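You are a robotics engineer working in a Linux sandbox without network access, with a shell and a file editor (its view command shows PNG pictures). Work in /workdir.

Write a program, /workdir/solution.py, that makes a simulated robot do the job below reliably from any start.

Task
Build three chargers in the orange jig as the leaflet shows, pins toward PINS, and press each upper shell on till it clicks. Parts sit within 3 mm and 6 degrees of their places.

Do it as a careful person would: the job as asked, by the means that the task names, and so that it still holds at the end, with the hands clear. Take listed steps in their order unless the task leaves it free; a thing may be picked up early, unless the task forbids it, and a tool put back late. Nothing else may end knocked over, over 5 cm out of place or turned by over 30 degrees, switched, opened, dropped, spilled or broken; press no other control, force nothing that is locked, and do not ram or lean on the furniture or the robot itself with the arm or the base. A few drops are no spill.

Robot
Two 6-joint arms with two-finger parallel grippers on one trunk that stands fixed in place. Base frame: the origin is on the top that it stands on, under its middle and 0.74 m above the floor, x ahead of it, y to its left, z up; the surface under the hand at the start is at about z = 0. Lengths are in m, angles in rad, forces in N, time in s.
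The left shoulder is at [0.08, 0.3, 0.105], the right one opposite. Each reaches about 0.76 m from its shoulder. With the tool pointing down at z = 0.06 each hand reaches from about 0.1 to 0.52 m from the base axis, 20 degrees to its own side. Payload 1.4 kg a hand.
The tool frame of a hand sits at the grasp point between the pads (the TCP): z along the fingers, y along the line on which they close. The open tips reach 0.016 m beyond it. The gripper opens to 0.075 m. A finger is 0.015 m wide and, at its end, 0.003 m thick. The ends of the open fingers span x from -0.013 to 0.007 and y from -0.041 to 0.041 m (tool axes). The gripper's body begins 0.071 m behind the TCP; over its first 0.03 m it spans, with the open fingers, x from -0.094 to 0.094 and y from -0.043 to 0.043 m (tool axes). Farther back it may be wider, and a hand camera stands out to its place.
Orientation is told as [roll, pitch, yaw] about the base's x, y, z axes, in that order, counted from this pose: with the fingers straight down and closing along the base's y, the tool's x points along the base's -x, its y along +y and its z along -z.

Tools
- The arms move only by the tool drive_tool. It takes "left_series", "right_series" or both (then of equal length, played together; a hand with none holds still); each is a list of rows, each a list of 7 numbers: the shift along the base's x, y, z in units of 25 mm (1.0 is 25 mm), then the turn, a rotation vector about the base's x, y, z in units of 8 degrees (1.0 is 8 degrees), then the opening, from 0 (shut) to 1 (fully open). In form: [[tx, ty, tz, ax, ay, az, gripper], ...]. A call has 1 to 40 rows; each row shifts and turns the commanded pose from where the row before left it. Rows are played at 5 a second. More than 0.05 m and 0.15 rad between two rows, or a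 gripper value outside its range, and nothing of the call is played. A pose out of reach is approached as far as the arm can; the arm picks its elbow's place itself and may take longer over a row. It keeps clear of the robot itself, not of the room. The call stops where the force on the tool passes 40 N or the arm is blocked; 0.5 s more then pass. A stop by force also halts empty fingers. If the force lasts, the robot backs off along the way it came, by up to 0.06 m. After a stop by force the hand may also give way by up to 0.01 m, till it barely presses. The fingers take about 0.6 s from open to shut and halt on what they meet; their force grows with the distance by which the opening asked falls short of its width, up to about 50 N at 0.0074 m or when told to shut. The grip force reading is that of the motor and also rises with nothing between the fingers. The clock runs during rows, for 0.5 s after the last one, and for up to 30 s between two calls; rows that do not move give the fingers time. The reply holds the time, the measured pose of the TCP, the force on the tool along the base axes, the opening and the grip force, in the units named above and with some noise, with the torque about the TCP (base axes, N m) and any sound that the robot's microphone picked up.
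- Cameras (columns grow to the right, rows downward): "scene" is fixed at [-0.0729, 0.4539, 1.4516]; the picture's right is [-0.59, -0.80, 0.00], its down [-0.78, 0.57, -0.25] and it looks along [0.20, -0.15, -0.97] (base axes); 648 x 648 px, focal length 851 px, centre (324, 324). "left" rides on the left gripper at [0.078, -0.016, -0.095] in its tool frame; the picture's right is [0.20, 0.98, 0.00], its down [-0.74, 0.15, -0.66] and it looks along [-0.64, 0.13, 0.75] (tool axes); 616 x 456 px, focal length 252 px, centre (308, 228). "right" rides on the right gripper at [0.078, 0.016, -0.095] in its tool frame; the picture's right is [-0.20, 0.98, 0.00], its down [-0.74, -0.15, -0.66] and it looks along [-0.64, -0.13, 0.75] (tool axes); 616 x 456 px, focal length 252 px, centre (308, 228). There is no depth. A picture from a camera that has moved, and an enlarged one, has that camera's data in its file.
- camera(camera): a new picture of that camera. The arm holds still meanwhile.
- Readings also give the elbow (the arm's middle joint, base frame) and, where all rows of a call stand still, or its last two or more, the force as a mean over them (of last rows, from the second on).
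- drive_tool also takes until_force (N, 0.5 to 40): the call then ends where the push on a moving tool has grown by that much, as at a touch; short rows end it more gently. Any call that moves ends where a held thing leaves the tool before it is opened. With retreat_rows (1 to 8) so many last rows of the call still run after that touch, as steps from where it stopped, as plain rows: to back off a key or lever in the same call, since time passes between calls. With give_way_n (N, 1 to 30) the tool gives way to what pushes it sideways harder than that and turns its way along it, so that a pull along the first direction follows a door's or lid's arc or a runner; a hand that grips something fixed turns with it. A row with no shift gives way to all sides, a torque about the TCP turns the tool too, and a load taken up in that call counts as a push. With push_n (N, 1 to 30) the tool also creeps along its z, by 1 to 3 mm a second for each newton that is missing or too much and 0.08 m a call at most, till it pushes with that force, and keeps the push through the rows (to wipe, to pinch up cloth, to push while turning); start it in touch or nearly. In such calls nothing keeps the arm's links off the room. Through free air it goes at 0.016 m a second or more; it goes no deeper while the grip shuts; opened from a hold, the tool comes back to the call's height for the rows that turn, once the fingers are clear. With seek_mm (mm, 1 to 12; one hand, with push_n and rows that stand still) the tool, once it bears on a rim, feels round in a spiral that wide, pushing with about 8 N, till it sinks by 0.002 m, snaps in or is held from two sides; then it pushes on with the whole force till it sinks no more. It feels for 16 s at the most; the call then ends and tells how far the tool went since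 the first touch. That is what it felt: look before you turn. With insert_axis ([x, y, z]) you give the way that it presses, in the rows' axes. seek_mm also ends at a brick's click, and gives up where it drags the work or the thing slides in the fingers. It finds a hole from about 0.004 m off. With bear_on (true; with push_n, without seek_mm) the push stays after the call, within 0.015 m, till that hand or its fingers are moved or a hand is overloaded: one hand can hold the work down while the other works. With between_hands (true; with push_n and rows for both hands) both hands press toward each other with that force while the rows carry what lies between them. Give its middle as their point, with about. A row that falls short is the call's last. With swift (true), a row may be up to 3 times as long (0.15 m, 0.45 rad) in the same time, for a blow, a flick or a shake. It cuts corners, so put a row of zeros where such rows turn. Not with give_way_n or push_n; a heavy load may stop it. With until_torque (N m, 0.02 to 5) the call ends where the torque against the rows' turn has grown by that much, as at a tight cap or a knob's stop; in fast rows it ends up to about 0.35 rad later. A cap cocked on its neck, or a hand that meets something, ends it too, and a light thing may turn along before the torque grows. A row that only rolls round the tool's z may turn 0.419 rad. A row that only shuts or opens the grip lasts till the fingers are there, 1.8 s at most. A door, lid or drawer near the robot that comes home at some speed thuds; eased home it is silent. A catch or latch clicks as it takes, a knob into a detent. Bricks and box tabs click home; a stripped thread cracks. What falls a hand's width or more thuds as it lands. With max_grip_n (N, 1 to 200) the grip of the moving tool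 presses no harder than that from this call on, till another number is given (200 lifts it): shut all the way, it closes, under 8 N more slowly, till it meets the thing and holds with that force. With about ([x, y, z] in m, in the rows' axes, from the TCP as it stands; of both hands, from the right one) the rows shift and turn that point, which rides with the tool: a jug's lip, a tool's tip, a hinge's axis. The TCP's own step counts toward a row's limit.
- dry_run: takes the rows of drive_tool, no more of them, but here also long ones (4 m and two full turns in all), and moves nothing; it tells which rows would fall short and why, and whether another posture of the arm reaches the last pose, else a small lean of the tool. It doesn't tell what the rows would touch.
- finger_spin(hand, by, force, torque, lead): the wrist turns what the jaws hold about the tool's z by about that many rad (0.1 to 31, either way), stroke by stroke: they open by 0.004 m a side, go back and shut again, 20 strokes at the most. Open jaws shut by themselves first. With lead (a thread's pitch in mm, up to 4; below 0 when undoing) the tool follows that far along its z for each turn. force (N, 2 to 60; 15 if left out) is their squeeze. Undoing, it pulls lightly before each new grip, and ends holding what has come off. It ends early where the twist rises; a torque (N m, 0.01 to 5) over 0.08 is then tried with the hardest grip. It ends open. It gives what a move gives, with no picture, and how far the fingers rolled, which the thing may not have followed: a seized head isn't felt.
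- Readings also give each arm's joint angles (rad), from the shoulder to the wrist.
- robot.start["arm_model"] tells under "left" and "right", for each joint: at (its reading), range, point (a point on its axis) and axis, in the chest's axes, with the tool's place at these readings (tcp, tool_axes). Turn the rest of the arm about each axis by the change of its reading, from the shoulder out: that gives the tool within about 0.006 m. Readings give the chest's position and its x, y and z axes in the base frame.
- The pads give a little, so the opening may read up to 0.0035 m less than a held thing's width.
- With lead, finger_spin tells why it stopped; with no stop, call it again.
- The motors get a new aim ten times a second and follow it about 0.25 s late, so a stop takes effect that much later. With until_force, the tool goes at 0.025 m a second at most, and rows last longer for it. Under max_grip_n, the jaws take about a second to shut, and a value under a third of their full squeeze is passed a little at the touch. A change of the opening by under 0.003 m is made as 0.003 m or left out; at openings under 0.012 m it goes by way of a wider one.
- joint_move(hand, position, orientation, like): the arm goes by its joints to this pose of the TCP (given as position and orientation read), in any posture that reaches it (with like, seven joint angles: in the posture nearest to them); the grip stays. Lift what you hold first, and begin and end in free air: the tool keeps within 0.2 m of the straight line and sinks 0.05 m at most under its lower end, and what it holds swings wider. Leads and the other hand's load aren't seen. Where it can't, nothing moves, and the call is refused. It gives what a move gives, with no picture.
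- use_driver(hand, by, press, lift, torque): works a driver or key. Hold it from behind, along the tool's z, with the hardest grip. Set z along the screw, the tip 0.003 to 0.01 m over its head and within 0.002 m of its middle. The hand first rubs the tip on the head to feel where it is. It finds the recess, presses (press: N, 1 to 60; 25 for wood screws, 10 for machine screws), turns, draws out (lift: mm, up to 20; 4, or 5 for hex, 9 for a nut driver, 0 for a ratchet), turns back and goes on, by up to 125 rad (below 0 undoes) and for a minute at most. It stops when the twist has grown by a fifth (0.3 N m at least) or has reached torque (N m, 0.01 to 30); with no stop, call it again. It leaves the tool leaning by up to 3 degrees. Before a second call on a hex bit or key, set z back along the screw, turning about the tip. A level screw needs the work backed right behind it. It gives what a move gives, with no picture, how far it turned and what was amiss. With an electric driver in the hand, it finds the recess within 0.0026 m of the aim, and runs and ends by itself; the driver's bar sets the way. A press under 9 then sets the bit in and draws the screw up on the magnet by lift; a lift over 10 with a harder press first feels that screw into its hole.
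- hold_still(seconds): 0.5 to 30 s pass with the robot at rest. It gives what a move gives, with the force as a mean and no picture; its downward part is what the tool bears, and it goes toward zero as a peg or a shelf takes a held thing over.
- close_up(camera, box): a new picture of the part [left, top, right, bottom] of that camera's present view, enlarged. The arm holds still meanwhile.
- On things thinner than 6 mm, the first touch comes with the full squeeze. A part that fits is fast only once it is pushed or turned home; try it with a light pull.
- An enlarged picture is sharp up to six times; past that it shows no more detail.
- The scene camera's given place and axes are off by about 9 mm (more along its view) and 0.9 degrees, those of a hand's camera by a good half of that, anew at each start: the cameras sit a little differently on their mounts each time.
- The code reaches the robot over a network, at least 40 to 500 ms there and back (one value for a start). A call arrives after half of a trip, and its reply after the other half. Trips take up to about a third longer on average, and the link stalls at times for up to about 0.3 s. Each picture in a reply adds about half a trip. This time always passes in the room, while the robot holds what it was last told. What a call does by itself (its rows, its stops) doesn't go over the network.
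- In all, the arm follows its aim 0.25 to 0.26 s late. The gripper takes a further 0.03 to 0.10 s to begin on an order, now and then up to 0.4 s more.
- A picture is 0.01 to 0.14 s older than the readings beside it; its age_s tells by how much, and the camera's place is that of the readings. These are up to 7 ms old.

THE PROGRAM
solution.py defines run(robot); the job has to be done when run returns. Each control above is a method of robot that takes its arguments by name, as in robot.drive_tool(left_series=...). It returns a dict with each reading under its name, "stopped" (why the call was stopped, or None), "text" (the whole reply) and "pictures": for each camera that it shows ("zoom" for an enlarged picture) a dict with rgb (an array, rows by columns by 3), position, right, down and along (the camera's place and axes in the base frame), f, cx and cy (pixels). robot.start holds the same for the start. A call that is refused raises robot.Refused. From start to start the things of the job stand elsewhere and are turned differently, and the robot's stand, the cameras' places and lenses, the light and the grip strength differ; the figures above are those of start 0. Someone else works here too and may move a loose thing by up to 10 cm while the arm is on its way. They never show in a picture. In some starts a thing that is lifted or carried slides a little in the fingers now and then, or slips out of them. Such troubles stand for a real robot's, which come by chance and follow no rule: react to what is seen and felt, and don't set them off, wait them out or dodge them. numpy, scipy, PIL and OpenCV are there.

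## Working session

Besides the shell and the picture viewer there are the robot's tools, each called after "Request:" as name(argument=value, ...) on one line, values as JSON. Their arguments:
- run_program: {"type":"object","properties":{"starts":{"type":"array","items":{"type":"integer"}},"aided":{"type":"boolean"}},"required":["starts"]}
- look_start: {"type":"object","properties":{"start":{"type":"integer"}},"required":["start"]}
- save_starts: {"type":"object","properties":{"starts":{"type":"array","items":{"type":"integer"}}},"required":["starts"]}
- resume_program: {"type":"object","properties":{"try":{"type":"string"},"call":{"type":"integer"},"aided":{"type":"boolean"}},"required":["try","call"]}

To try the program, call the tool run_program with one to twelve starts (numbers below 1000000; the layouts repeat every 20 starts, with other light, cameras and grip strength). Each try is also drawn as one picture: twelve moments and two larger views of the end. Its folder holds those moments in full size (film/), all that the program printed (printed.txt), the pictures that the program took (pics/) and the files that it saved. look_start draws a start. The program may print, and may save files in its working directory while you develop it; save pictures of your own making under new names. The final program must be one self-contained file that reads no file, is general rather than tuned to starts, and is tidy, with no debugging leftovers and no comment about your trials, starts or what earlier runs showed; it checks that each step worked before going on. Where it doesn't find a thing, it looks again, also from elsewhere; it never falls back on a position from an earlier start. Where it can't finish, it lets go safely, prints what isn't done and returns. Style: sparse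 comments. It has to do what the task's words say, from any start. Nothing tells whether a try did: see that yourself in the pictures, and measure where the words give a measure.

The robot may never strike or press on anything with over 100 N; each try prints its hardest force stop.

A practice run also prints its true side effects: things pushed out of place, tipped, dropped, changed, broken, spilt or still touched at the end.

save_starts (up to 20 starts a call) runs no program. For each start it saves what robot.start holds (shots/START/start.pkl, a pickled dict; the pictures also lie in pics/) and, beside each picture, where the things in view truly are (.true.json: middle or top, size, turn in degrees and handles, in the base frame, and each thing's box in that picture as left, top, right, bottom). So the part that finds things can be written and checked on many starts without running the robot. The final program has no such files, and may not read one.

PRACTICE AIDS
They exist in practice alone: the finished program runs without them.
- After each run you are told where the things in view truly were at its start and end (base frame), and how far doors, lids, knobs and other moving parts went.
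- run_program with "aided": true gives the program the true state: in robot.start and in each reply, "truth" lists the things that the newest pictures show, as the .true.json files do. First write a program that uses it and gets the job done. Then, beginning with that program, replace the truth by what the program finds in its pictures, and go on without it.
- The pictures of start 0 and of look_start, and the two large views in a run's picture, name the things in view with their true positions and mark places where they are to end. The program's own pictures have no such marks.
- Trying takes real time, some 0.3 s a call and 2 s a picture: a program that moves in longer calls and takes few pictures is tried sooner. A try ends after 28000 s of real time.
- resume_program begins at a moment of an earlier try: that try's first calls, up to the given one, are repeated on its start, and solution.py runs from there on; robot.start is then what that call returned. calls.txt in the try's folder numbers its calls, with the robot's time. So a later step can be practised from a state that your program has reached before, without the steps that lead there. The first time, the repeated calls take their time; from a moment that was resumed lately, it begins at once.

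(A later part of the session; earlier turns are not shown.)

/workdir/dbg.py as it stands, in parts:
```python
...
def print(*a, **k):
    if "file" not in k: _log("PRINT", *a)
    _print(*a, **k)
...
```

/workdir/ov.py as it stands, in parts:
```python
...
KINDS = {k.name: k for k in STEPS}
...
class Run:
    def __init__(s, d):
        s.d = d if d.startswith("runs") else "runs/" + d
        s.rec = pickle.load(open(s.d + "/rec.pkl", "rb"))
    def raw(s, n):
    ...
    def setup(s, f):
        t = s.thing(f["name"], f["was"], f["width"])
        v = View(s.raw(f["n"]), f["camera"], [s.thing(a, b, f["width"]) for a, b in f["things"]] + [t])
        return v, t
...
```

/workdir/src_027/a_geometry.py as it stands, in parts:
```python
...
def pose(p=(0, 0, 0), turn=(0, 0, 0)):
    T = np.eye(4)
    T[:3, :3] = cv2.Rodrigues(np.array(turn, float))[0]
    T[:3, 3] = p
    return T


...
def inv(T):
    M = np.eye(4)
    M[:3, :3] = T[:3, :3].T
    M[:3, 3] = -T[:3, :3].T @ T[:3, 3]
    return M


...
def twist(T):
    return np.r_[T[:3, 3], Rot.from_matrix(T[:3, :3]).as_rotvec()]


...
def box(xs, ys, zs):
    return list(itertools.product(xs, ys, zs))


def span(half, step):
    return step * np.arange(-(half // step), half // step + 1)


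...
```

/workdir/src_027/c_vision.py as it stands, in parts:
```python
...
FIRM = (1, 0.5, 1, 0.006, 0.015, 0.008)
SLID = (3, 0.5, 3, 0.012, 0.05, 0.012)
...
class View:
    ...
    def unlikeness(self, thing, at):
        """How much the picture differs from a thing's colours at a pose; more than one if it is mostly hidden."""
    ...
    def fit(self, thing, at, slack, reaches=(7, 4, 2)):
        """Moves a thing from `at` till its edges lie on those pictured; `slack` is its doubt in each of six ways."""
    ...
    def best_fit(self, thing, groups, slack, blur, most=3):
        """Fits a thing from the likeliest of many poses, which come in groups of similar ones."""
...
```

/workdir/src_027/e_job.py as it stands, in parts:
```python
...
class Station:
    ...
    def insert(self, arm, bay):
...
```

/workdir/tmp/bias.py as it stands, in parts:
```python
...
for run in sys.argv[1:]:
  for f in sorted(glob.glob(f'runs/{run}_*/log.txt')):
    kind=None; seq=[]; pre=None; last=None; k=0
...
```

```bash
cd /workdir; cat > tmp/held2.py <<'EOF'
import sys,glob,os; sys.path.insert(0,'.')
from ov import *
K=np.array([1,1,1,1e3,1e3,1e3])
def f6(v): return " ".join(f"{x:5.1f}" if i<3 else f"{x:4.0f}" for i,x in enumerate(v*K))
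def wide(view,part,spread,tilt):
    about = pose(part.kind.tips)
    shifts = [pose(s) @ about for s in box(span(spread, 1.5), [0], span(spread, 1.5))]
    groups = [np.array([part.at @ s @ pose(turn=(0, t, 0)) @ inv(about) for s in shifts]) for t in span(tilt, 0.08)]
    return view.best_fit(part, groups, SLID, blur=3)
for run in sys.argv[1:]:
  for d in sorted(glob.glob(f'runs/{run}_*')):
    if not os.path.exists(d+'/rec.pkl'): continue
    r=Run(d); F=r.rec['fits']
    for a,b in zip(F,F[1:]):
        if a['how']=='fit' and b['how']=='best' and a['n']==b['n'] and a['name']==b['name'] and a['name'] in KINDS and a['share']<0.72 and abs(a['width']-KINDS[a['name']].width)<4:
            try: v,t=r.setup(a)
            except Exception as e: continue
            f0=v.fit(t,t.at,FIRM,(4,2)); f1=wide(v,t,3,0.1); f2=wide(v,t,9,0.5)
            print(d[5:],a['n'],a['name'][:5],' | '.join(f"{f.share:.2f}/{f.count:3d} u{v.unlikeness(t,f.at):.2f} "+" ".join(f"{x:5.1f}" for x in (twist(inv(t.at)@f.at)*[1,1,1,1,100,1])[[0,2,4]]) for f in (f0,f1,f2)),flush=True)
EOF
timeout 550 python tmp/held2.py 027 024 > tmp/held2.txt; wc -l tmp/held2.txt; cat tmp/held2.txt | cut -c1-160 | head -130
```

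```text
204 tmp/held2.txt
027_start60 75 lower 0.62/319 u0.22  -0.1   0.0   3.3 | 0.82/325 u0.20  -1.6  -0.0   0.8 | 0.82/325 u0.20  -1.6  -0.0   0.8
027_start60 126 board 0.54/158 u0.28  -0.4   0.9  -2.2 | 0.93/148 u0.22   1.4   0.4   0.8 | 0.93/148 u0.22   1.4   0.4   0.8
027_start60 258 pin b 0.72/ 69 u0.19   0.5  -0.5  -1.4 | 0.74/ 70 u0.20   2.1  -0.8  -5.2 | 0.66/ 66 u0.19  -4.8   3.2   2.7
027_start60 279 pin b 0.47/189 u0.19   1.5  -0.3  -4.5 | 0.75/173 u0.19   0.9   0.3   1.6 | 0.75/173 u0.19   0.9   0.3   1.6
027_start60 405 port  0.29/ 48 u0.24  -0.2  -0.9  -0.9 | 0.91/ 49 u0.24   0.7   0.7   2.5 | 0.68/ 66 u0.23  -6.6  12.5  -4.6
027_start60 407 port  0.59/ 68 u0.33  -1.1   2.2  -1.3 | 0.64/ 71 u0.38  -3.5  -0.5  16.8 | 0.88/ 48 u0.30   6.7 -11.8   6.2
027_start60 446 port  0.25/ 53 u0.29  -0.5   0.5   0.5 | 0.87/ 55 u0.23  -1.3  -1.1   1.2 | 0.87/ 55 u0.23  -1.3  -1.1   1.2
027_start60 720 upper 0.64/212 u0.22  -0.4   0.2   1.4 | 0.94/213 u0.18  -2.3   0.8  -0.0 | 0.94/212 u0.18  -2.3   0.8  -0.0
027_start61 46 lower 0.67/327 u0.20  -0.8   1.1  -0.4 | 0.83/323 u0.16   1.0   0.4   0.8 | 0.83/323 u0.16   1.0   0.4   0.8
027_start61 195 board 0.58/ 92 u0.24   0.7  -0.9  -0.8 | 0.66/ 82 u0.24   2.2  -1.3  -4.6 | 0.66/ 82 u0.24   2.2  -1.3  -4.6
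027_start61 247 pin b 0.67/ 77 u0.28   0.4  -0.5  -0.6 | 0.71/ 77 u0.28  -0.0  -0.5   1.1 | 0.70/ 79 u0.28   1.5  -0.7  -4.8
027_start61 277 pin b 0.68/ 68 u0.19   0.4  -0.5  -1.2 | 0.71/ 69 u0.19   1.4  -0.7  -5.0 | 0.71/ 69 u0.19   1.4  -0.7  -5.0
027_start61 305 pin b 0.52/200 u0.22   1.5  -0.8  -4.5 | 0.78/190 u0.23   1.0  -0.4   1.9 | 0.78/190 u0.23   1.0  -0.4   1.9
027_start61 412 port  0.59/ 61 u0.31   0.2  -0.1  -0.5 | 0.75/ 56 u0.30  -1.9   3.7  -2.8 | 0.68/ 55 u0.30   0.1   0.2  -0.9
027_start61 414 port  0.67/ 61 u0.30  -0.0   0.2  -0.7 | 0.75/ 55 u0.30   0.3  -0.1  -0.7 | 0.75/ 55 u0.30   0.3  -0.1  -0.7
027_start61 486 heat  0.24/ 90 u0.16  -0.6  -0.2   0.2 | 1.00/ 89 u0.19   1.6  -0.1  -2.1 | 1.00/ 89 u0.19   1.6  -0.1  -2.1
027_start61 509 heat  0.65/ 60 u0.26   0.0   0.2  -1.5 | 0.69/ 61 u0.26  -0.2   0.5  -1.3 | 0.69/ 61 u0.26  -0.2   0.5  -1.3
027_start62 54 lower 0.68/323 u0.22  -0.1   0.5  -0.7 | 0.88/313 u0.19   2.0  -0.4   0.6 | 0.88/313 u0.19   2.0  -0.4   0.6
027_start62 79 lower 0.66/323 u0.23  -0.6   0.6  -0.9 | 0.85/318 u0.19   1.2  -0.2   0.3 | 0.85/318 u0.19   1.2  -0.2   0.3
027_start62 104 lower 0.67/322 u0.19   0.6   0.2   0.8 | 0.84/321 u0.19   0.8  -0.0   0.6 | 0.84/321 u0.19   0.8  -0.0   0.6
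027_start62 225 pin b 0.65/ 78 u0.29   0.2   0.2  -1.9 | 0.66/ 78 u0.29   1.4  -0.0  -6.7 | 0.71/ 78 u0.29   2.9  -0.8 -10.8
027_start62 334 port  0.24/ 55 u0.20   0.4  -1.2  -1.0 | 1.00/ 51 u0.20   0.9   0.3   1.3 | 1.00/ 51 u0.20   0.9   0.3   1.3
027_start62 414 heat  0.52/ 50 u0.26   0.6  -0.4  -0.0 | 0.76/ 50 u0.26   0.6  -0.5   1.5 | 0.67/ 61 u0.27  -2.1  -0.7  10.0
027_start62 417 heat  0.66/ 58 u0.25  -0.1   0.2  -0.4 | 0.85/ 60 u0.23   2.0   0.9 -10.6 | 0.67/ 60 u0.23   2.0   0.9 -10.4
027_start62 419 heat  0.66/ 58 u0.25   0.0   0.2  -0.7 | 0.79/ 58 u0.23   2.3   0.8 -11.1 | 0.66/ 59 u0.23   2.3   0.8 -11.0
027_start62 424 heat  0.67/ 56 u0.26  -0.0   0.1  -0.5 | 0.78/ 59 u0.25   2.3   0.7 -10.9 | 0.70/ 57 u0.26   1.3   0.4  -6.4
027_start62 474 heat  0.25/ 82 u0.14  -0.4  -0.0   0.3 | 1.00/ 81 u0.16   1.6   0.1  -2.1 | 1.00/ 81 u0.16   1.6   0.1  -2.1
027_start62 643 upper 0.61/220 u0.23   0.8  -0.1  -0.6 | 0.94/221 u0.23   0.6   0.5   0.7 | 0.94/221 u0.23   0.6   0.5   0.7
027_start63 239 pin b 0.57/ 77 u0.29   0.5  -1.1  -1.0 | 0.58/ 80 u0.28   1.9  -1.4  -5.6 | 0.65/ 78 u0.29   2.4  -0.7 -10.2
027_start63 259 pin b 0.34/169 u0.21   0.7  -0.4   1.6 | 0.74/162 u0.22   1.9  -0.2   1.8 | 0.73/163 u0.22   1.9  -0.2   1.7
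027_start63 306 pin b 0.48/176 u0.23   1.1   0.1  -4.2 | 0.75/166 u0.23   0.6   0.4   2.1 | 0.75/166 u0.23   0.6   0.4   2.1
027_start63 329 port  0.25/ 56 u0.21   0.4  -0.8  -0.8 | 1.00/ 53 u0.21   1.2   0.1   1.1 | 1.00/ 53 u0.21   1.2   0.1   1.1
027_start63 373 port  0.68/ 34 u0.27   0.2  -0.0  -0.6 | 0.87/ 29 u0.27   1.9  -1.2  -4.6 | 0.87/ 29 u0.27   1.9  -1.2  -4.6
027_start63 409 port  0.70/ 53 u0.33  -0.1  -0.2   1.3 | 0.71/ 53 u0.32   0.8  -1.9   2.5 | 0.71/ 53 u0.32   0.8  -1.9   2.5
027_start63 417 port  0.71/ 53 u0.30   0.1   0.0  -0.6 | 0.76/ 53 u0.30   0.2  -0.2  -0.5 | 0.71/ 53 u0.30   0.1   0.2  -0.9
027_start63 529 heat  0.69/ 58 u0.24   0.0   0.1  -1.2 | 0.69/ 58 u0.24  -0.1   0.2  -1.1 | 0.69/ 58 u0.24  -0.1   0.2  -1.1
027_start63 569 heat  0.24/ 83 u0.16  -0.3  -0.2   0.8 | 0.98/ 82 u0.16   2.0  -0.2  -1.6 | 0.98/ 82 u0.16   2.0  -0.2  -1.6
027_start63 574 heat  0.69/ 58 u0.24  -0.3   0.4  -0.8 | 0.78/ 59 u0.24  -0.3   0.4  -0.5 | 0.78/ 59 u0.24  -0.3   0.4  -0.5
027_start63 600 upper 0.59/200 u0.27  -0.7   0.9  -0.4 | 0.90/198 u0.25   1.1   0.4   1.5 | 0.90/198 u0.25   1.1   0.4   1.5
027_start63 669 upper 0.57/180 u0.27  -0.7   0.3   0.6 | 0.89/179 u0.26   1.2   0.2   1.5 | 0.89/179 u0.26   1.2   0.2   1.5
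027_start64 369 port  0.37/ 52 u0.35   0.5  -1.2  -0.7 | 1.00/ 44 u0.31   0.7  -4.1  -2.2 | 1.00/ 44 u0.32   0.5  -4.4  -2.4
027_start64 414 port  0.27/ 44 u0.27  -0.2  -0.1  -1.7 | 0.90/ 44 u0.30  -1.1   4.1  -1.1 | 1.00/ 14 u0.25   0.7  -2.5  51.9
027_start64 416 port  0.40/ 37 u0.42   0.5  -0.3   0.3 | 0.59/ 36 u0.42  -3.3   3.7   7.0 | 0.63/ 26 u0.38  -5.5   8.4  15.4
027_start64 552 heat  0.07/ 69 u0.25  -0.1  -0.2  -0.0 | 0.67/ 69 u0.25   0.1  -1.9  -1.3 | 0.64/ 67 u0.22   7.4  -8.9 -11.1
027_start64 638 heat  0.57/ 81 u0.18  -0.9  -0.3   0.4 | 0.99/ 82 u0.17  -0.9  -0.1  -2.4 | 0.99/ 82 u0.17  -0.9  -0.1  -2.4
027_start65 182 board 0.67/133 u0.21  -0.1   0.1   0.0 | 0.75/133 u0.21   0.0  -0.0   0.0 | 0.74/133 u0.21  -0.1   0.0   0.1
027_start65 205 board 0.71/118 u0.22  -0.3   0.5   0.1 | 0.81/122 u0.22  -0.3   0.5   0.1 | 0.81/122 u0.22  -0.3   0.5   0.1
027_start65 214 board 0.49/187 u0.30  -1.2   0.7   3.0 | 0.97/177 u0.21   1.7   0.9  -0.5 | 0.97/177 u0.21   1.7   0.9  -0.5
027_start65 303 pin b 0.52/184 u0.18   1.5  -0.7  -4.1 | 0.79/180 u0.19   0.9  -0.0   2.1 | 0.79/180 u0.19   0.9  -0.0   2.1
027_start65 466 port  0.69/ 48 u0.25   0.9  -1.3   0.2 | 0.70/ 48 u0.25   1.3  -1.7   0.1 | 0.69/ 48 u0.25   1.3  -1.8   0.3
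027_start65 604 heat  0.70/ 50 u0.22   0.0   0.2  -1.7 | 0.80/ 49 u0.22   0.2   0.1  -2.6 | 0.80/ 49 u0.22   0.2   0.1  -2.6
027_start65 617 heat  0.71/ 59 u0.24   0.3  -0.1  -0.4 | 0.73/ 59 u0.24   0.4  -0.2  -0.6 | 0.73/ 59 u0.24   0.2  -0.1  -0.0
027_start66 133 board 0.69/126 u0.25  -0.6   0.4   1.4 | 0.70/128 u0.26  -1.4   1.6   2.6 | 0.70/128 u0.26  -1.4   1.6   2.6
027_start66 213 pin b 0.59/ 79 u0.33   0.5  -0.7  -0.7 | 0.67/ 80 u0.34   1.9  -0.9  -6.1 | 0.73/ 75 u0.34   3.8  -1.3 -13.5
027_start66 225 pin b 0.71/ 77 u0.31  -0.4   0.1   1.2 | 0.80/ 79 u0.28  -2.2   0.8   8.0 | 0.79/ 78 u0.28  -2.5   1.0   9.7
027_start66 237 pin b 0.70/ 79 u0.30   0.2  -0.6   0.5 | 0.76/ 77 u0.30   0.1  -0.9   2.3 | 0.69/ 79 u0.31   0.6  -1.0   0.2
027_start66 389 heat  0.67/ 58 u0.23   0.0  -0.1   1.5 | 0.78/ 59 u0.24  -0.6   0.4   1.1 | 0.78/ 59 u0.24  -0.6   0.4   1.1
027_start66 434 heat  0.61/ 75 u0.13   1.1  -0.6   0.5 | 1.00/ 74 u0.11   2.9  -0.3  -2.8 | 1.00/ 74 u0.11   2.9  -0.3  -2.8
027_start66 672 upper 0.54/153 u0.25   0.1  -1.0  -3.1 | 0.98/119 u0.24   1.7  -0.2 -12.1 | 0.98/119 u0.24   1.7  -0.2 -12.1
027_start67 516 heat  0.65/ 60 u0.24   0.4  -0.7   2.1 | 0.87/ 61 u0.23   0.2  -0.5   0.2 | 0.87/ 61 u0.23   0.2  -0.5   0.2
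027_start69 39 lower 0.65/322 u0.21   0.5   0.3   1.0 | 0.87/321 u0.21   0.9  -0.1   0.7 | 0.87/321 u0.21   0.9  -0.1   0.7
027_start69 289 pin b 0.50/166 u0.23   1.4  -0.2  -3.6 | 0.78/163 u0.23   1.0   0.1   2.7 | 0.78/163 u0.23   1.0   0.1   2.7
027_start69 417 heat  0.56/ 58 u0.22   0.3  -2.3  -0.2 | 0.67/ 59 u0.23   0.5  -3.2   1.3 | 0.64/ 59 u0.23   0.4  -3.0   1.5
027_start69 419 heat  0.64/ 58 u0.25   0.2  -0.6   0.5 | 0.88/ 59 u0.22   0.7  -0.7  -6.0 | 0.86/ 59 u0.23   0.9  -0.8  -6.6
027_start69 445 heat  0.67/ 56 u0.26  -0.0   0.4  -0.5 | 0.67/ 56 u0.25   0.1   0.3  -0.9 | 0.65/ 55 u0.26  -0.5   0.9   1.0
027_start69 500 heat  0.25/ 80 u0.12   0.0   1.0   0.8 | 0.97/ 79 u0.14   1.4   1.4  -2.4 | 0.97/ 79 u0.14   1.4   1.4  -2.4
027_start69 662 upper 0.57/185 u0.22  -0.7   0.1   0.2 | 0.95/183 u0.21   1.3   0.4   0.3 | 0.95/183 u0.21   1.3   0.4   0.3
027_start70 46 lower 0.70/310 u0.20  -0.6   0.5   0.6 | 0.85/311 u0.18   0.5   0.1   1.6 | 0.85/311 u0.18   0.5   0.1   1.6
027_start70 70 lower 0.68/309 u0.19   0.0   0.3   0.5 | 0.88/309 u0.19   0.7   0.0   1.0 | 0.88/309 u0.19   0.7   0.0   1.0
027_start70 189 board 0.68/123 u0.23  -0.1   0.1  -0.1 | 0.69/123 u0.23  -0.2   0.3  -0.1 | 0.69/123 u0.23  -0.2   0.3  -0.0
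027_start70 241 pin b 0.70/ 65 u0.17   0.9  -1.0  -1.5 | 0.70/ 64 u0.19   2.6  -1.3  -5.0 | 0.70/ 64 u0.19   2.6  -1.3  -5.0
027_start70 371 port  0.70/ 53 u0.30  -0.3   0.4  -0.1 | 0.71/ 52 u0.30  -0.2   0.3  -0.1 | 0.70/ 53 u0.30   0.0   0.3  -0.1
027_start70 377 port  0.71/ 53 u0.28  -0.2   0.5  -0.4 | 0.75/ 52 u0.28  -0.6   1.2  -0.9 | 0.75/ 52 u0.28  -0.6   1.2  -0.9
027_start70 381 port  0.72/ 53 u0.30   0.2  -0.2  -0.4 | 0.72/ 53 u0.30   0.5  -0.8  -0.2 | 0.72/ 53 u0.30   0.5  -0.8  -0.2
027_start70 384 port  0.67/ 53 u0.30   0.5  -0.8  -0.1 | 0.71/ 54 u0.29  -2.4   4.6  -3.1 | 0.71/ 54 u0.29  -2.4   4.6  -3.1
027_start70 521 heat  0.64/ 59 u0.14  -0.6   0.8  -0.9 | 0.74/ 58 u0.15  -1.5   1.5   0.0 | 0.64/ 55 u0.11   2.5  -1.9  -4.2
027_start70 526 heat  0.65/ 57 u0.13  -0.2   0.5  -1.2 | 0.66/ 58 u0.13  -0.6   0.9  -1.0 | 0.47/ 49 u0.10   0.6  -8.0  24.6
027_start70 530 heat  0.64/ 59 u0.14  -0.1   0.5  -1.6 | 0.64/ 59 u0.14  -1.3   1.5  -0.8 | 0.62/ 53 u0.10   7.6  -5.6  -8.7
027_start70 535 heat  0.62/ 58 u0.13  -0.0   0.5  -1.8 | 0.74/ 58 u0.15  -2.1   2.2  -0.2 | 0.66/ 58 u0.13   0.7   0.0  -2.7
027_start70 542 heat  0.66/ 59 u0.13  -0.1   0.5  -1.7 | 0.66/ 59 u0.13   0.5   0.1  -2.4 | 0.65/ 52 u0.10   6.9  -5.1  -8.0
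027_start70 547 heat  0.68/ 59 u0.13  -0.7   1.0  -1.2 | 0.78/ 45 u0.12   2.0  -1.1  -3.7 | 0.78/ 45 u0.12   2.0  -1.1  -3.7
027_start70 609 heat  0.69/ 58 u0.26  -0.0  -0.2   2.8 | 0.74/ 59 u0.26  -0.4  -0.1   4.6 | 0.74/ 59 u0.26  -0.4  -0.1   4.6
027_start71 53 lower 0.66/322 u0.20  -0.1   0.1  -1.2 | 0.82/327 u0.17   1.6  -0.6  -0.1 | 0.82/327 u0.17   1.6  -0.6  -0.1
027_start71 177 board 0.72/132 u0.23  -0.9   1.1   0.9 | 0.68/133 u0.22  -1.1   1.3   1.2 | 0.76/119 u0.24  -1.9   0.1  11.8
027_start71 226 pin b 0.58/ 77 u0.33   0.3  -0.6  -1.8 | 0.60/ 80 u0.33   2.5  -0.9 -10.3 | 0.65/ 76 u0.33   3.8  -1.1 -15.1
027_start71 229 pin b 0.69/ 78 u0.29   0.3   0.1  -0.9 | 0.72/ 79 u0.30   1.8   0.1  -7.7 | 0.73/ 75 u0.30   3.2  -0.4 -12.6
027_start71 234 pin b 0.66/ 79 u0.30   0.2   0.3  -1.1 | 0.68/ 80 u0.30   2.0  -0.0  -7.8 | 0.73/ 75 u0.31   3.5  -0.6 -12.5
027_start71 256 pin b 0.72/ 77 u0.25   0.3  -0.5  -1.4 | 0.76/ 78 u0.25   0.8  -0.4  -3.8 | 0.73/ 77 u0.25   0.5  -0.5  -2.5
027_start71 307 pin b 0.71/192 u0.22  -0.3  -0.0   1.6 | 0.73/191 u0.22  -0.1  -0.3   1.9 | 0.73/191 u0.22  -0.1  -0.3   1.9
027_start71 309 pin b 0.64/ 79 u0.33   0.7  -0.6  -2.1 | 0.68/ 80 u0.33   2.6  -1.0  -9.3 | 0.72/ 71 u0.33   5.0  -2.1 -16.7
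027_start71 311 pin b 0.71/ 79 u0.28   0.7  -0.5  -2.5 | 0.75/ 79 u0.28   2.3  -1.1  -8.0 | 0.77/ 75 u0.29   3.0  -1.3 -10.4
027_start71 351 port  0.69/ 36 u0.28  -0.0  -0.4   1.2 | 0.72/ 37 u0.29  -1.5   0.9   3.6 | 0.69/ 39 u0.29  -1.5   0.9   3.3
027_start72 69 lower 0.50/338 u0.15  -1.5   0.8  -0.1 | 0.73/342 u0.15  -1.4   0.7  -0.3 | 0.73/342 u0.15  -1.4   0.7  -0.3
027_start72 71 lower 0.72/298 u0.18  -0.0  -0.6  -0.1 | 0.72/298 u0.18  -0.0  -0.6  -0.1 | 0.72/298 u0.18  -0.0  -0.6  -0.1
027_start72 74 lower 0.70/309 u0.18   0.0  -0.1  -0.1 | 0.69/309 u0.18   0.1  -0.2  -0.2 | 0.69/309 u0.18   0.1  -0.2  -0.2
027_start72 118 lower 0.69/317 u0.15  -0.0   0.0   0.2 | 0.70/317 u0.15  -0.0   0.0   0.2 | 0.70/317 u0.15  -0.0   0.0   0.2
027_start72 120 lower 0.70/316 u0.15  -0.1   0.0   0.2 | 0.71/316 u0.15  -0.1   0.0   0.2 | 0.71/316 u0.15  -0.1   0.0   0.2
027_start72 185 board 0.54/187 u0.20   0.9   0.6  -0.8 | 0.97/182 u0.19   1.4   0.2  -0.4 | 0.97/182 u0.19   1.4   0.2  -0.4
027_start72 242 board 0.70/128 u0.22  -0.6   0.7   0.7 | 0.70/128 u0.22  -0.7   0.9   0.8 | 0.61/121 u0.31  -7.2  -0.2  28.7
027_start72 270 pin b 0.63/ 74 u0.32   0.5  -0.3  -1.9 | 0.65/ 79 u0.32   1.9  -0.7  -7.6 | 0.66/ 77 u0.32   2.7  -1.2  -9.9
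027_start72 274 pin b 0.71/ 75 u0.25   0.2  -0.1  -1.8 | 0.73/ 75 u0.26   0.9  -0.3  -4.4 | 0.73/ 75 u0.26   0.5  -0.1  -3.1
027_start72 291 pin b 0.72/ 78 u0.32   0.3  -0.2  -2.0 | 0.75/ 78 u0.31   1.0  -0.3  -5.0 | 0.75/ 75 u0.31   4.2  -2.2 -13.3
027_start72 310 pin b 0.72/197 u0.22   0.0   0.0   1.5 | 0.73/194 u0.22   0.0  -0.0   1.6 | 0.73/194 u0.22   0.0  -0.0   1.6
027_start72 312 pin b 0.67/ 79 u0.31   0.5  -0.4  -2.0 | 0.67/ 79 u0.32   1.9  -0.6  -7.6 | 0.70/ 79 u0.32   2.9  -1.2 -10.6
027_start72 384 port  0.52/ 42 u0.27   0.8  -2.1   1.4 | 0.75/ 55 u0.26   1.7  -2.9  -1.4 | 0.75/ 55 u0.26   1.7  -2.9  -1.4
027_start72 451 heat  0.59/ 62 u0.23   0.3  -0.2  -1.0 | 0.58/ 64 u0.23   0.1  -0.1  -1.1 | 0.69/ 61 u0.24  -1.5  -0.3   6.5
027_start72 473 heat  0.51/ 62 u0.23   0.3  -0.2   2.3 | 0.75/ 62 u0.23  -0.3  -0.0   0.9 | 0.75/ 62 u0.23  -0.3  -0.0   0.9
027_start72 491 heat  0.58/ 87 u0.19  -0.2  -0.3   0.4 | 0.97/ 88 u0.18  -0.2  -0.1  -2.9 | 0.97/ 88 u0.18  -0.2  -0.1  -2.9
027_start72 493 heat  0.45/ 60 u0.24   0.3  -2.8   0.4 | 0.73/ 60 u0.23   1.1  -3.7  -5.0 | 0.68/ 60 u0.24   0.5  -3.6   2.0
027_start72 528 heat  0.66/ 57 u0.25   0.7  -0.3  -2.3 | 0.67/ 57 u0.25   1.1  -0.4  -3.9 | 0.65/ 57 u0.28  -2.2  -1.1  11.7
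027_start72 544 upper 0.63/219 u0.20  -0.2   1.0   0.7 | 0.94/216 u0.20   1.4   0.6   2.3 | 0.94/216 u0.20   1.4   0.6   2.3
027_start72 674 upper 0.53/181 u0.18  -0.6   0.3   0.4 | 0.94/179 u0.17   1.1   0.2   0.7 | 0.94/179 u0.17   1.1   0.2   0.7
024_start23 126 board 0.56/127 u0.23  -0.8   0.7   1.5 | 0.69/127 u0.24  -1.0   0.9   1.8 | 0.76/122 u0.25  -2.1  -0.3  13.5
024_start23 130 board 0.70/126 u0.24   0.8  -0.1  -2.9 | 0.78/131 u0.24   1.6   0.6 -12.4 | 0.71/135 u0.24   1.9   1.1 -15.7
024_start23 262 pin b 0.59/ 81 u0.29   0.7  -0.5  -1.6 | 0.66/ 82 u0.29   2.8  -1.0  -8.9 | 0.58/ 73 u0.30   5.3  -1.9 -16.1
024_start23 268 pin b 0.70/ 77 u0.25   0.7  -0.6  -0.6 | 0.69/ 76 u0.25   1.0  -0.7  -1.7 | 0.72/ 71 u0.25   4.8  -2.3 -12.3
024_start23 285 pin b 0.33/165 u0.20   0.3  -0.3   1.0 | 0.75/165 u0.20   1.1   0.1   1.7 | 0.76/161 u0.20   1.0  -0.0   1.5
024_start23 332 pin b 0.52/153 u0.20   1.2   0.2  -3.3 | 0.79/156 u0.20   0.9   0.2   2.9 | 0.79/156 u0.20   0.9   0.2   2.9
024_start23 334 pin b 0.71/ 73 u0.28  -0.5  -0.0   0.1 | 0.72/ 76 u0.28  -0.1  -0.8   1.4 | 0.71/ 76 u0.28   0.1  -0.6  -0.0
024_start23 360 port  0.70/ 56 u0.31  -1.7   1.2   3.3 | 0.81/ 55 u0.32  -3.3   3.5   2.1 | 0.81/ 55 u0.32  -3.3   3.5   2.1
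024_start23 538 heat  0.21/ 79 u0.13  -0.0  -0.5   0.5 | 0.97/ 77 u0.16   1.9  -0.2  -2.6 | 0.97/ 77 u0.16   2.1  -0.4  -2.9
024_start24 127 board 0.55/136 u0.25   0.5  -0.8  -1.0 | 0.96/130 u0.23  -1.6  -1.8   5.7 | 0.96/130 u0.23  -1.6  -1.8   5.7
024_start24 316 pin b 0.53/194 u0.23   1.5  -0.6  -4.9 | 0.78/187 u0.23   1.1  -0.1   1.3 | 0.78/187 u0.23   1.1  -0.1   1.3
024_start24 492 port  0.63/ 58 u0.26  -2.1   1.5  -1.5 | 0.80/ 59 u0.26  -2.8   2.8  -4.3 | 0.80/ 59 u0.26  -2.8   2.8  -4.3
024_start24 658 heat  0.69/ 58 u0.22  -0.1   0.1  -0.8 | 0.78/ 58 u0.22  -0.2   0.1   0.0 | 0.78/ 58 u0.22  -0.2   0.1   0.0
024_start24 759 heat  0.69/ 86 u0.15   1.4  -0.4  -1.6 | 1.00/ 85 u0.15   2.0  -0.3  -2.7 | 1.00/ 85 u0.15   2.0  -0.3  -2.7
024_start24 761 heat  0.45/ 60 u0.22   2.0  -2.1  -0.6 | 0.71/ 52 u0.23  -0.1  -2.4  -2.6 | 0.64/ 59 u0.25  -2.9  -2.8   8.9
024_start24 769 heat  0.71/ 60 u0.22   0.2  -0.0  -1.1 | 0.72/ 61 u0.22   0.1   0.1  -0.9 | 0.72/ 61 u0.22   0.1   0.1  -0.9
024_start24 800 upper 0.22/201 u0.30   0.3  -0.2   0.1 | 0.89/191 u0.19   0.3  -5.3  -2.4 | 0.89/191 u0.19   0.3  -5.3  -2.4
024_start24 1075 upper 0.72/198 u0.20  -0.0   0.1   0.1 | 0.72/198 u0.20  -0.0   0.1   0.1 | 0.72/198 u0.20  -0.0   0.1   0.1
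```

```bash
cd /workdir; n=$(grep -n "PRINT the heat shield won" runs/027_start70/log.txt | cut -d: -f1); sed -n "$((n-150)),$((n+3))p" runs/027_start70/log.txt | grep -v "jig\|lower shell\|unlike" | cut -c1-130
```

```text
 467    804    r open 0 -> 39.2 28.7
 468    805     fit #468 heat shield 1.00/75 at [ 416.99 -270.59    2.95] d 0.5 -0.1 -0.5 -0 -30 8
 468    805 INSERT right 1
 469    812    r move27 111111 OFF 1.0 -0.6 18.6 1 2 2 miss -1.0 0.6 0.4 -1 -2 -2 F [-0.1, -1.3, 0.6]
 470    813     fit #470 heat shield 0.93/62 at [278.83  70.3   33.7 ] d 0.1 -0.0 -0.1 -0 -7 0
 470    813   bay 1 heat shield off 1.4 -2.0 16.7 -4 5 2 grip 2.2 0.1 -1.7 0 -145 8
 471    815    r move3 111111 OFF 1.7 -0.0 11.5 3 1 1 miss -1.7 0.0 -3.4 -3 -1 -1 F [1.0, 0.8, 1.2]
 472    816    r move0 010011 OFF 0.7 -0.2 7.9 3 11 8 miss -0.5 0.4 0.0 -3 2 -1 F [-2.0, -2.0, 0.7]
 473    817    r move0 000010 OFF 0.8 0.1 7.6 6 12 7 miss -0.6 0.0 0.4 -1 2 2 F [0.2, 2.3, 1.9]
 474    819    r move0 000011 OFF 0.9 -0.1 7.7 6 14 12 miss -0.6 0.2 -0.0 1 1 4 F [0.2, 1.4, 1.9]
 475    821    r move0 000011 OFF 0.9 -0.1 7.7 6 14 12 miss -0.5 0.2 0.1 2 3 5 F [1.1, 1.7, 0.7]
 476    822    r move0 000011 OFF 0.8 -0.1 7.8 5 13 17 miss -0.4 0.3 -0.0 2 3 -0 F [0.8, 1.8, 1.6]
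 477    823    r move0 000010 OFF 0.5 0.2 7.8 5 13 17 miss -0.1 0.0 0.1 2 3 0 F [0.7, 1.4, 0.7]
 478    824     fit #478 heat shield 0.82/61 at [277.4   72.64  24.5 ] d 0.1 -0.0 -0.0 1 -8 0
 478    824   bay 1 heat shield off -0.1 0.4 7.5 5 13 21 grip 2.2 0.1 -1.7 0 -145 8
 479    826    r move0 010011 OFF 0.2 0.5 7.0 2 11 8 miss 0.1 -0.3 -2.1 -3 2 -1 F [-2.8, -3.3, 0.6]
 480    828    r move0 010011 OFF 0.2 1.0 6.9 2 11 -4 miss 0.1 -0.8 -4.3 -9 5 -1 F [-1.5, -1.7, 2.8]
 481    829    r move0 001101 OFF 0.7 0.3 6.7 10 4 8 miss -0.6 -0.0 -6.6 -9 6 -0 F [2.2, 3.2, 6.2]
 482    830     fit #482 heat shield 0.82/61 at [277.85  72.93  24.14] d 0.1 -0.0 -0.0 1 -7 1
 482    830   bay 1 heat shield off 0.5 0.6 7.1 11 5 7 grip 2.2 0.1 -1.7 0 -145 8
 482    830     fit #482 heat shield 0.63/58 at [280.06  72.55  21.93] d 2.3 -0.4 -2.2 -12 -9 -10
 482    830   SEATED False 2.8 0.3 4.9 -1 -3 -3
 483    832    r move0 010110 OFF 0.1 0.7 5.9 5 8 -2 miss -0.1 -0.7 2.1 -1 -2 -0 F [2.1, 3.2, -0.7]
 484    833    r move0 010001 OFF -0.2 0.2 5.9 5 7 19 miss 0.4 -0.0 1.8 1 -2 -3 F [1.2, 1.1, -1.3]
 485    834    r move0 010001 OFF 0.3 0.6 6.2 9 7 21 miss -0.3 -0.2 1.5 -2 -3 2 F [3.0, 3.3, 0.4]
 486    835    r move0 010111 OFF -0.2 0.0 7.4 12 7 2 miss 0.2 0.0 0.6 -3 -2 -2 F [3.7, 3.7, 0.0]
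 487    837     fit #487 heat shield 0.82/60 at [275.41  72.43  25.36] d -1.3 -0.0 1.4 0 -5 1
 487    837   bay 1 heat shield off -1.9 0.1 8.3 11 1 4 grip 2.9 0.2 -2.5 -12 -131 -1
 488    838    r move0 000011 OFF -1.0 -0.6 8.0 6 -2 -16 miss 0.7 0.3 0.1 1 -5 -2 F [1.3, 3.2, 1.0]
 489    839    r move0 000101 OFF -0.1 0.3 7.1 9 -5 1 miss 0.1 -0.4 0.8 -0 -0 0 F [0.1, -0.1, -0.2]
 490    841     fit #490 heat shield 0.82/61 at [276.57  72.76  24.65] d -0.3 0.1 0.3 1 2 0
 490    841   bay 1 heat shield off -0.4 0.3 7.3 10 -5 -0 grip 2.9 0.2 -2.5 -12 -131 -1
 491    842    r move0 010011 OFF 0.1 0.4 6.5 10 -7 -12 miss -0.2 -0.4 -1.6 -6 3 3 F [-1.3, -1.6, 1.5]
 492    843    r move0 010000 OFF -0.1 0.4 6.4 10 -5 -14 miss -0.1 -0.6 -3.9 -8 4 2 F [-1.8, -2.4, 2.3]
 493    844    r move0 010101 OFF -0.2 0.5 6.1 10 -5 -4 miss 0.4 -0.3 -6.1 -10 6 4 F [-1.1, -1.4, 3.2]
 494    846     fit #494 heat shield 0.82/61 at [276.89  72.93  23.96] d -0.4 0.2 0.3 1 2 0
 494    846   bay 1 heat shield off -0.0 0.4 6.6 10 -6 -3 grip 2.9 0.2 -2.5 -12 -131 -1
 494    846     fit #494 heat shield 0.73/59 at [278.84  72.35  21.98] d 1.6 -0.4 -1.7 -13 2 -16
 494    846   SEATED False 1.5 0.0 4.9 -2 -4 -19
 495    847    r move0 010011 OFF -0.3 -0.9 6.0 2 2 14 miss 0.5 1.1 1.8 3 -2 3 F [3.1, 4.9, 0.3]
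 496    849    r move0 010001 OFF -0.4 -0.5 6.4 6 1 -2 miss 0.3 0.4 1.6 2 -2 2 F [3.7, 6.9, 0.6]
 497    850    r move0 010001 OFF -0.5 -0.6 6.3 6 1 -2 miss 0.2 0.4 1.8 4 -3 -3 F [2.7, 4.0, 0.2]
 498    851    r move0 010001 OFF -0.4 -0.7 6.4 6 1 -2 miss 0.0 0.5 1.7 4 -3 -4 F [0.1, 2.4, -0.9]
 499    853    r move0 010001 OFF -0.5 0.1 8.0 11 -1 -13 miss 0.3 -0.3 0.2 -1 0 5 F [0.7, 2.2, -0.1]
 500    854     fit #500 heat shield 0.82/60 at [275.71  72.57  25.5 ] d -1.1 0.1 1.3 0 -5 4
 500    854   bay 1 heat shield off -0.5 0.1 7.1 10 -1 -12 grip 4.6 0.2 -4.2 -25 -133 -16
 501    856    r move0 010011 OFF -0.1 -0.0 5.7 8 -5 -23 miss 0.0 -0.2 -0.9 -4 5 2 F [1.1, 0.7, 1.4]
 502    857    r move0 010101 OFF 0.4 0.7 4.7 10 -4 -5 miss -0.2 -0.7 -2.4 -7 2 -6 F [-0.5, -1.1, 2.6]
 503    859    r move0 010000 OFF 0.4 0.6 4.3 8 -4 -5 miss -0.4 -0.4 -4.4 -7 7 0 F [0.3, 0.2, 2.5]
 504    861    r move0 010001 OFF 0.4 0.7 4.2 8 -2 -11 miss -0.7 -0.6 -6.6 -12 8 -2 F [-1.7, -2.8, 3.9]
 505    862     fit #505 heat shield 0.80/60 at [276.78  73.12  23.6 ] d -1.2 0.2 1.3 -0 -5 3
 505    862   bay 1 heat shield off 0.7 0.5 5.2 9 -4 -10 grip 4.6 0.2 -4.2 -25 -133 -16
 505    862     fit #505 heat shield 0.71/48 at [278.27  71.88  21.93] d 0.3 -1.0 -0.3 -9 0 -2
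 505    862   SEATED False 1.0 -0.5 4.8 0 -4 -12
 506    863    r move0 010011 OFF -1.0 0.0 6.2 6 4 18 miss 0.4 0.1 1.5 3 -4 -2 F [1.0, 1.4, -0.5]
 507    865    r move0 010000 OFF -1.1 -0.2 7.1 6 0 17 miss 0.3 0.4 0.7 3 2 1 F [2.3, 1.9, -0.1]
 508    866    r move0 000011 OFF -0.5 -0.1 6.5 3 -3 -0 miss -0.1 0.1 0.6 4 2 4 F [-2.7, -2.2, -1.1]
 509    867    r move0 010000 OFF -0.8 -0.0 8.2 7 -3 0 miss 0.4 0.1 -0.4 -1 -2 -0 F [4.0, 5.1, 0.0]
 510    868     fit #510 heat shield 0.78/49 at [276.83  71.93  24.57] d -0.0 0.1 0.4 1 -15 -3
 510    868   bay 1 heat shield off -0.4 -0.6 7.1 5 -1 -4 grip 4.9 1.0 -4.5 -34 -133 -17
 511    869    r move0 010001 OFF -1.3 -1.7 4.7 -1 6 -21 miss 0.4 1.2 -0.9 3 -1 -1 F [-2.2, -2.7, -0.8]
 512    870    r move0 010111 OFF -1.4 -1.7 4.4 0 8 -3 miss 0.8 1.7 -3.7 0 -0 2 F [-3.0, -4.0, 0.5]
 513    872    r move0 001101 OFF -1.2 -1.5 4.4 7 0 -8 miss 0.7 1.2 -6.7 0 3 -4 F [1.8, 3.3, 5.0]
 514    873     fit #514 heat shield 0.80/49 at [275.81  71.4   22.45] d -0.0 0.2 0.4 1 -17 -3
 514    873   bay 1 heat shield off -1.4 -1.2 4.9 9 -0 -4 grip 4.9 1.0 -4.5 -34 -133 -17
 514    873     fit #514 heat shield 0.82/49 at [276.02  71.05  21.92] d 0.2 -0.2 -0.1 -8 -4 -9
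 514    873   SEATED False -1.3 -1.4 4.8 0 -4 -13
 515    875    r move0 010101 OFF -1.1 -1.4 5.9 3 -7 12 miss 1.4 1.3 2.1 8 -8 -5 F [-1.5, -2.3, -2.0]
 516    877    r move0 010111 OFF 1.0 0.5 6.3 10 -15 -3 miss -0.3 -0.6 1.7 -0 -1 3 F [1.3, 1.0, -0.8]
 517    879    r move0 010001 OFF 1.0 0.3 7.1 10 -18 6 miss 0.1 -0.2 0.5 1 -0 4 F [2.7, 3.0, -0.5]
 518    881    r move0 000001 OFF 0.6 0.4 6.8 10 -18 11 miss 0.4 -0.2 0.3 -0 -0 -2 F [2.9, 4.2, 0.7]
 519    882    r move0 000001 OFF 0.2 -0.7 6.4 7 -14 14 miss 0.3 0.9 0.3 3 -4 1 F [-0.6, -1.2, -1.2]
 520    884    r move0 010001 OFF 0.7 -0.8 8.2 12 -14 6 miss -0.3 0.8 -0.2 -0 -2 -3 F [1.1, 3.3, -1.0]
 521    886     fit #521 heat shield 0.64/59 at [277.03  72.21  25.82] d -0.6 0.3 0.8 1 -9 -1
 521    886     best #521 heat shield 0.64/55 at [280.13  72.35  23.17] d 2.5 0.4 -1.9 1 -42 -4
 521    886   bay 1 heat shield off 0.3 -0.5 7.9 11 -15 6 grip 5.0 0.9 -4.6 -44 -128 -25
 522    889    r move0 010011 OFF 0.6 -0.6 6.9 12 -14 -13 miss -0.2 0.4 -1.5 -5 2 -5 F [0.9, 1.2, 1.9]
 523    891    r move0 010111 OFF 1.0 0.8 5.1 16 -12 3 miss -0.3 -0.7 -2.5 -7 2 -4 F [-1.0, -0.5, 1.1]
 524    893    r move0 010000 OFF 1.0 0.6 4.9 15 -10 3 miss -0.5 -0.5 -4.8 -9 6 0 F [-2.3, -2.0, 1.2]
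 525    895    r move0 010011 OFF 1.2 0.8 4.4 9 -9 -14 miss -0.4 -0.8 -6.9 -8 9 -0 F [-3.3, -4.2, 0.7]
 526    896     fit #526 heat shield 0.65/57 at [278.07  73.46  22.78] d -0.2 0.0 0.5 1 -12 -2
 526    896     best #526 heat shield 0.47/49 at [278.95  73.53  14.29] d 0.6 0.0 -8.0 2 246 -2
 526    896   bay 1 heat shield off 1.0 1.0 5.2 12 -8 -11 grip 5.0 0.9 -4.6 -44 -128 -25
 526    896     fit #526 heat shield 0.53/55 at [278.46  72.97  21.91] d 0.2 -0.5 -0.3 -11 5 -10
 526    896   SEATED False 1.2 0.5 4.8 0 -3 -22
 527    899    r move0 010011 OFF 0.2 0.0 6.9 5 -1 11 miss -0.0 0.7 0.9 2 -1 -2 F [1.5, 3.1, 0.4]
 528    901    r move0 000001 OFF -1.2 -0.8 6.0 2 2 -3 miss 1.3 1.3 0.9 6 -2 -0 F [-3.3, -5.3, -1.7]
 529    903    r move0 010100 OFF 0.2 0.5 8.4 11 -3 -2 miss -0.3 0.2 -0.4 -1 -2 -1 F [0.5, 1.6, -1.2]
 530    905     fit #530 heat shield 0.64/59 at [277.52  72.85  25.14] d -0.1 0.1 0.5 2 -16 -3
 530    905     best #530 heat shield 0.62/53 at [285.27  72.79  19.04] d 7.6 0.0 -5.6 3 -87 -3
 530    905   bay 1 heat shield off 0.3 0.3 7.5 9 -3 -5 grip 5.3 1.0 -5.0 -56 -133 -34
 531    907    r move0 010001 OFF 0.1 0.8 6.5 11 -3 -18 miss -0.1 -0.3 -1.4 -6 4 2 F [-2.0, -1.6, -0.1]
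 532    909    r move0 010001 OFF 0.0 0.5 4.4 7 1 -19 miss -0.3 -0.1 -1.8 -3 2 -3 F [-1.4, -1.1, 1.1]
 533    910    r move0 010101 OFF -0.2 0.6 4.3 7 1 -14 miss 0.5 0.0 -4.3 -6 4 1 F [-2.6, -1.6, 2.3]
 534    912    r move0 010101 OFF -0.3 0.7 4.2 7 1 -8 miss 0.5 0.1 -6.7 -9 6 3 F [-1.7, -0.3, 2.7]
 535    915     fit #535 heat shield 0.62/58 at [277.55  73.36  22.55] d -0.0 0.2 0.5 1 -18 -3
 535    915     best #535 heat shield 0.66/58 at [278.24  73.19  22.06] d 0.7 0.0 0.0 3 -27 -3
 535    915   bay 1 heat shield off 0.2 0.9 5.5 9 -19 -11 grip 4.8 0.8 -4.6 -55 -115 -37
 535    915     fit #535 heat shield 0.57/58 at [277.77  73.07  21.91] d 0.2 -0.3 -0.6 -9 16 -4
 535    915   SEATED False 0.4 0.6 4.8 -0 -3 -15
 536    918    r move0 010101 OFF -0.8 -2.7 6.6 -9 1 -1 miss 0.7 1.8 1.2 8 -7 1 F [0.3, 1.9, -0.9]
 537    919    r move0 010110 OFF 0.5 1.5 11.1 16 -7 -1 miss -0.4 -1.8 -2.8 -14 4 1 F [-0.1, 0.8, -0.8]
 538    922    r move0 010110 OFF -0.2 -0.9 10.5 5 -5 -1 miss 0.2 0.3 -2.6 -2 2 -1 F [-2.4, -0.9, 0.9]
 539    923    r move0 010001 OFF -0.9 -1.1 7.9 3 -1 -6 miss 0.4 0.3 0.4 -2 -0 -3 F [0.6, 1.4, 1.2]
 540    925    r move0 000011 OFF -0.7 -1.6 7.6 -2 -3 -24 miss 0.4 0.4 0.1 5 0 3 F [-2.1, -1.3, -0.2]
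 541    927    r move0 000111 OFF -0.6 -0.5 7.6 5 -3 3 miss 0.5 -0.1 0.1 -3 -3 -2 F [-0.1, -0.1, -0.8]
 542    929     fit #542 heat shield 0.66/59 at [276.54  72.16  25.01] d -0.1 0.1 0.5 1 -17 -3
 542    929     best #542 heat shield 0.65/52 at [283.54  72.09  19.44] d 6.9 -0.0 -5.1 3 -80 -3
 542    929   bay 1 heat shield off -0.7 -0.4 7.4 4 -2 2 grip 5.4 0.8 -5.1 -64 -131 -41
 543    931    r move0 010011 OFF -0.6 -0.0 4.8 -3 -5 -12 miss 0.4 -0.8 0.2 1 3 1 F [-5.6, -7.3, -0.2]
 544    933    r move0 110000 OFF 0.9 -0.9 5.0 -3 -5 -16 miss -0.9 0.1 -2.4 -4 3 2 F [-0.9, -0.2, 0.3]
 545    936    r move0 010111 OFF 0.0 -0.7 4.6 -3 -2 -2 miss 0.2 0.2 -4.6 -5 7 3 F [-3.4, -3.3, 1.4]
 546    938    r move0 001100 OFF 0.2 -0.8 4.7 10 -12 -4 miss -0.0 0.2 -6.9 -10 8 3 F [3.5, 3.6, 5.1]
 547    940     fit #547 heat shield 0.68/59 at [276.67  72.12  22.89] d -0.7 0.4 1.0 2 -12 -2
 547    940     best #547 heat shield 0.78/45 at [279.34  71.75  20.8 ] d 2.0 -0.0 -1.1 4 -37 -3
 547    940   bay 1 heat shield off -0.6 -0.4 5.8 11 -23 -5 grip 4.4 0.5 -4.1 -63 -119 -43
 547    940     fit #547 heat shield 0.51/57 at [277.01  72.1   21.92] d 0.3 -0.0 -1.0 -11 22 -5
 547    940   SEATED False -0.3 -0.4 4.8 0 -1 -10
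 547    940 PRINT the heat shield won't go into its seat; trying again
 547    940 RECOVER right
 547    940 SET_DOWN right 
 548    951    r move25 111111 at [ 415.9 -268.3   58.5] miss -1.5 -0.9 -0.6 4 0 0 | dq [-4. -5. 10. -5. -5. -4.] sag [-4. -3.  3.
```

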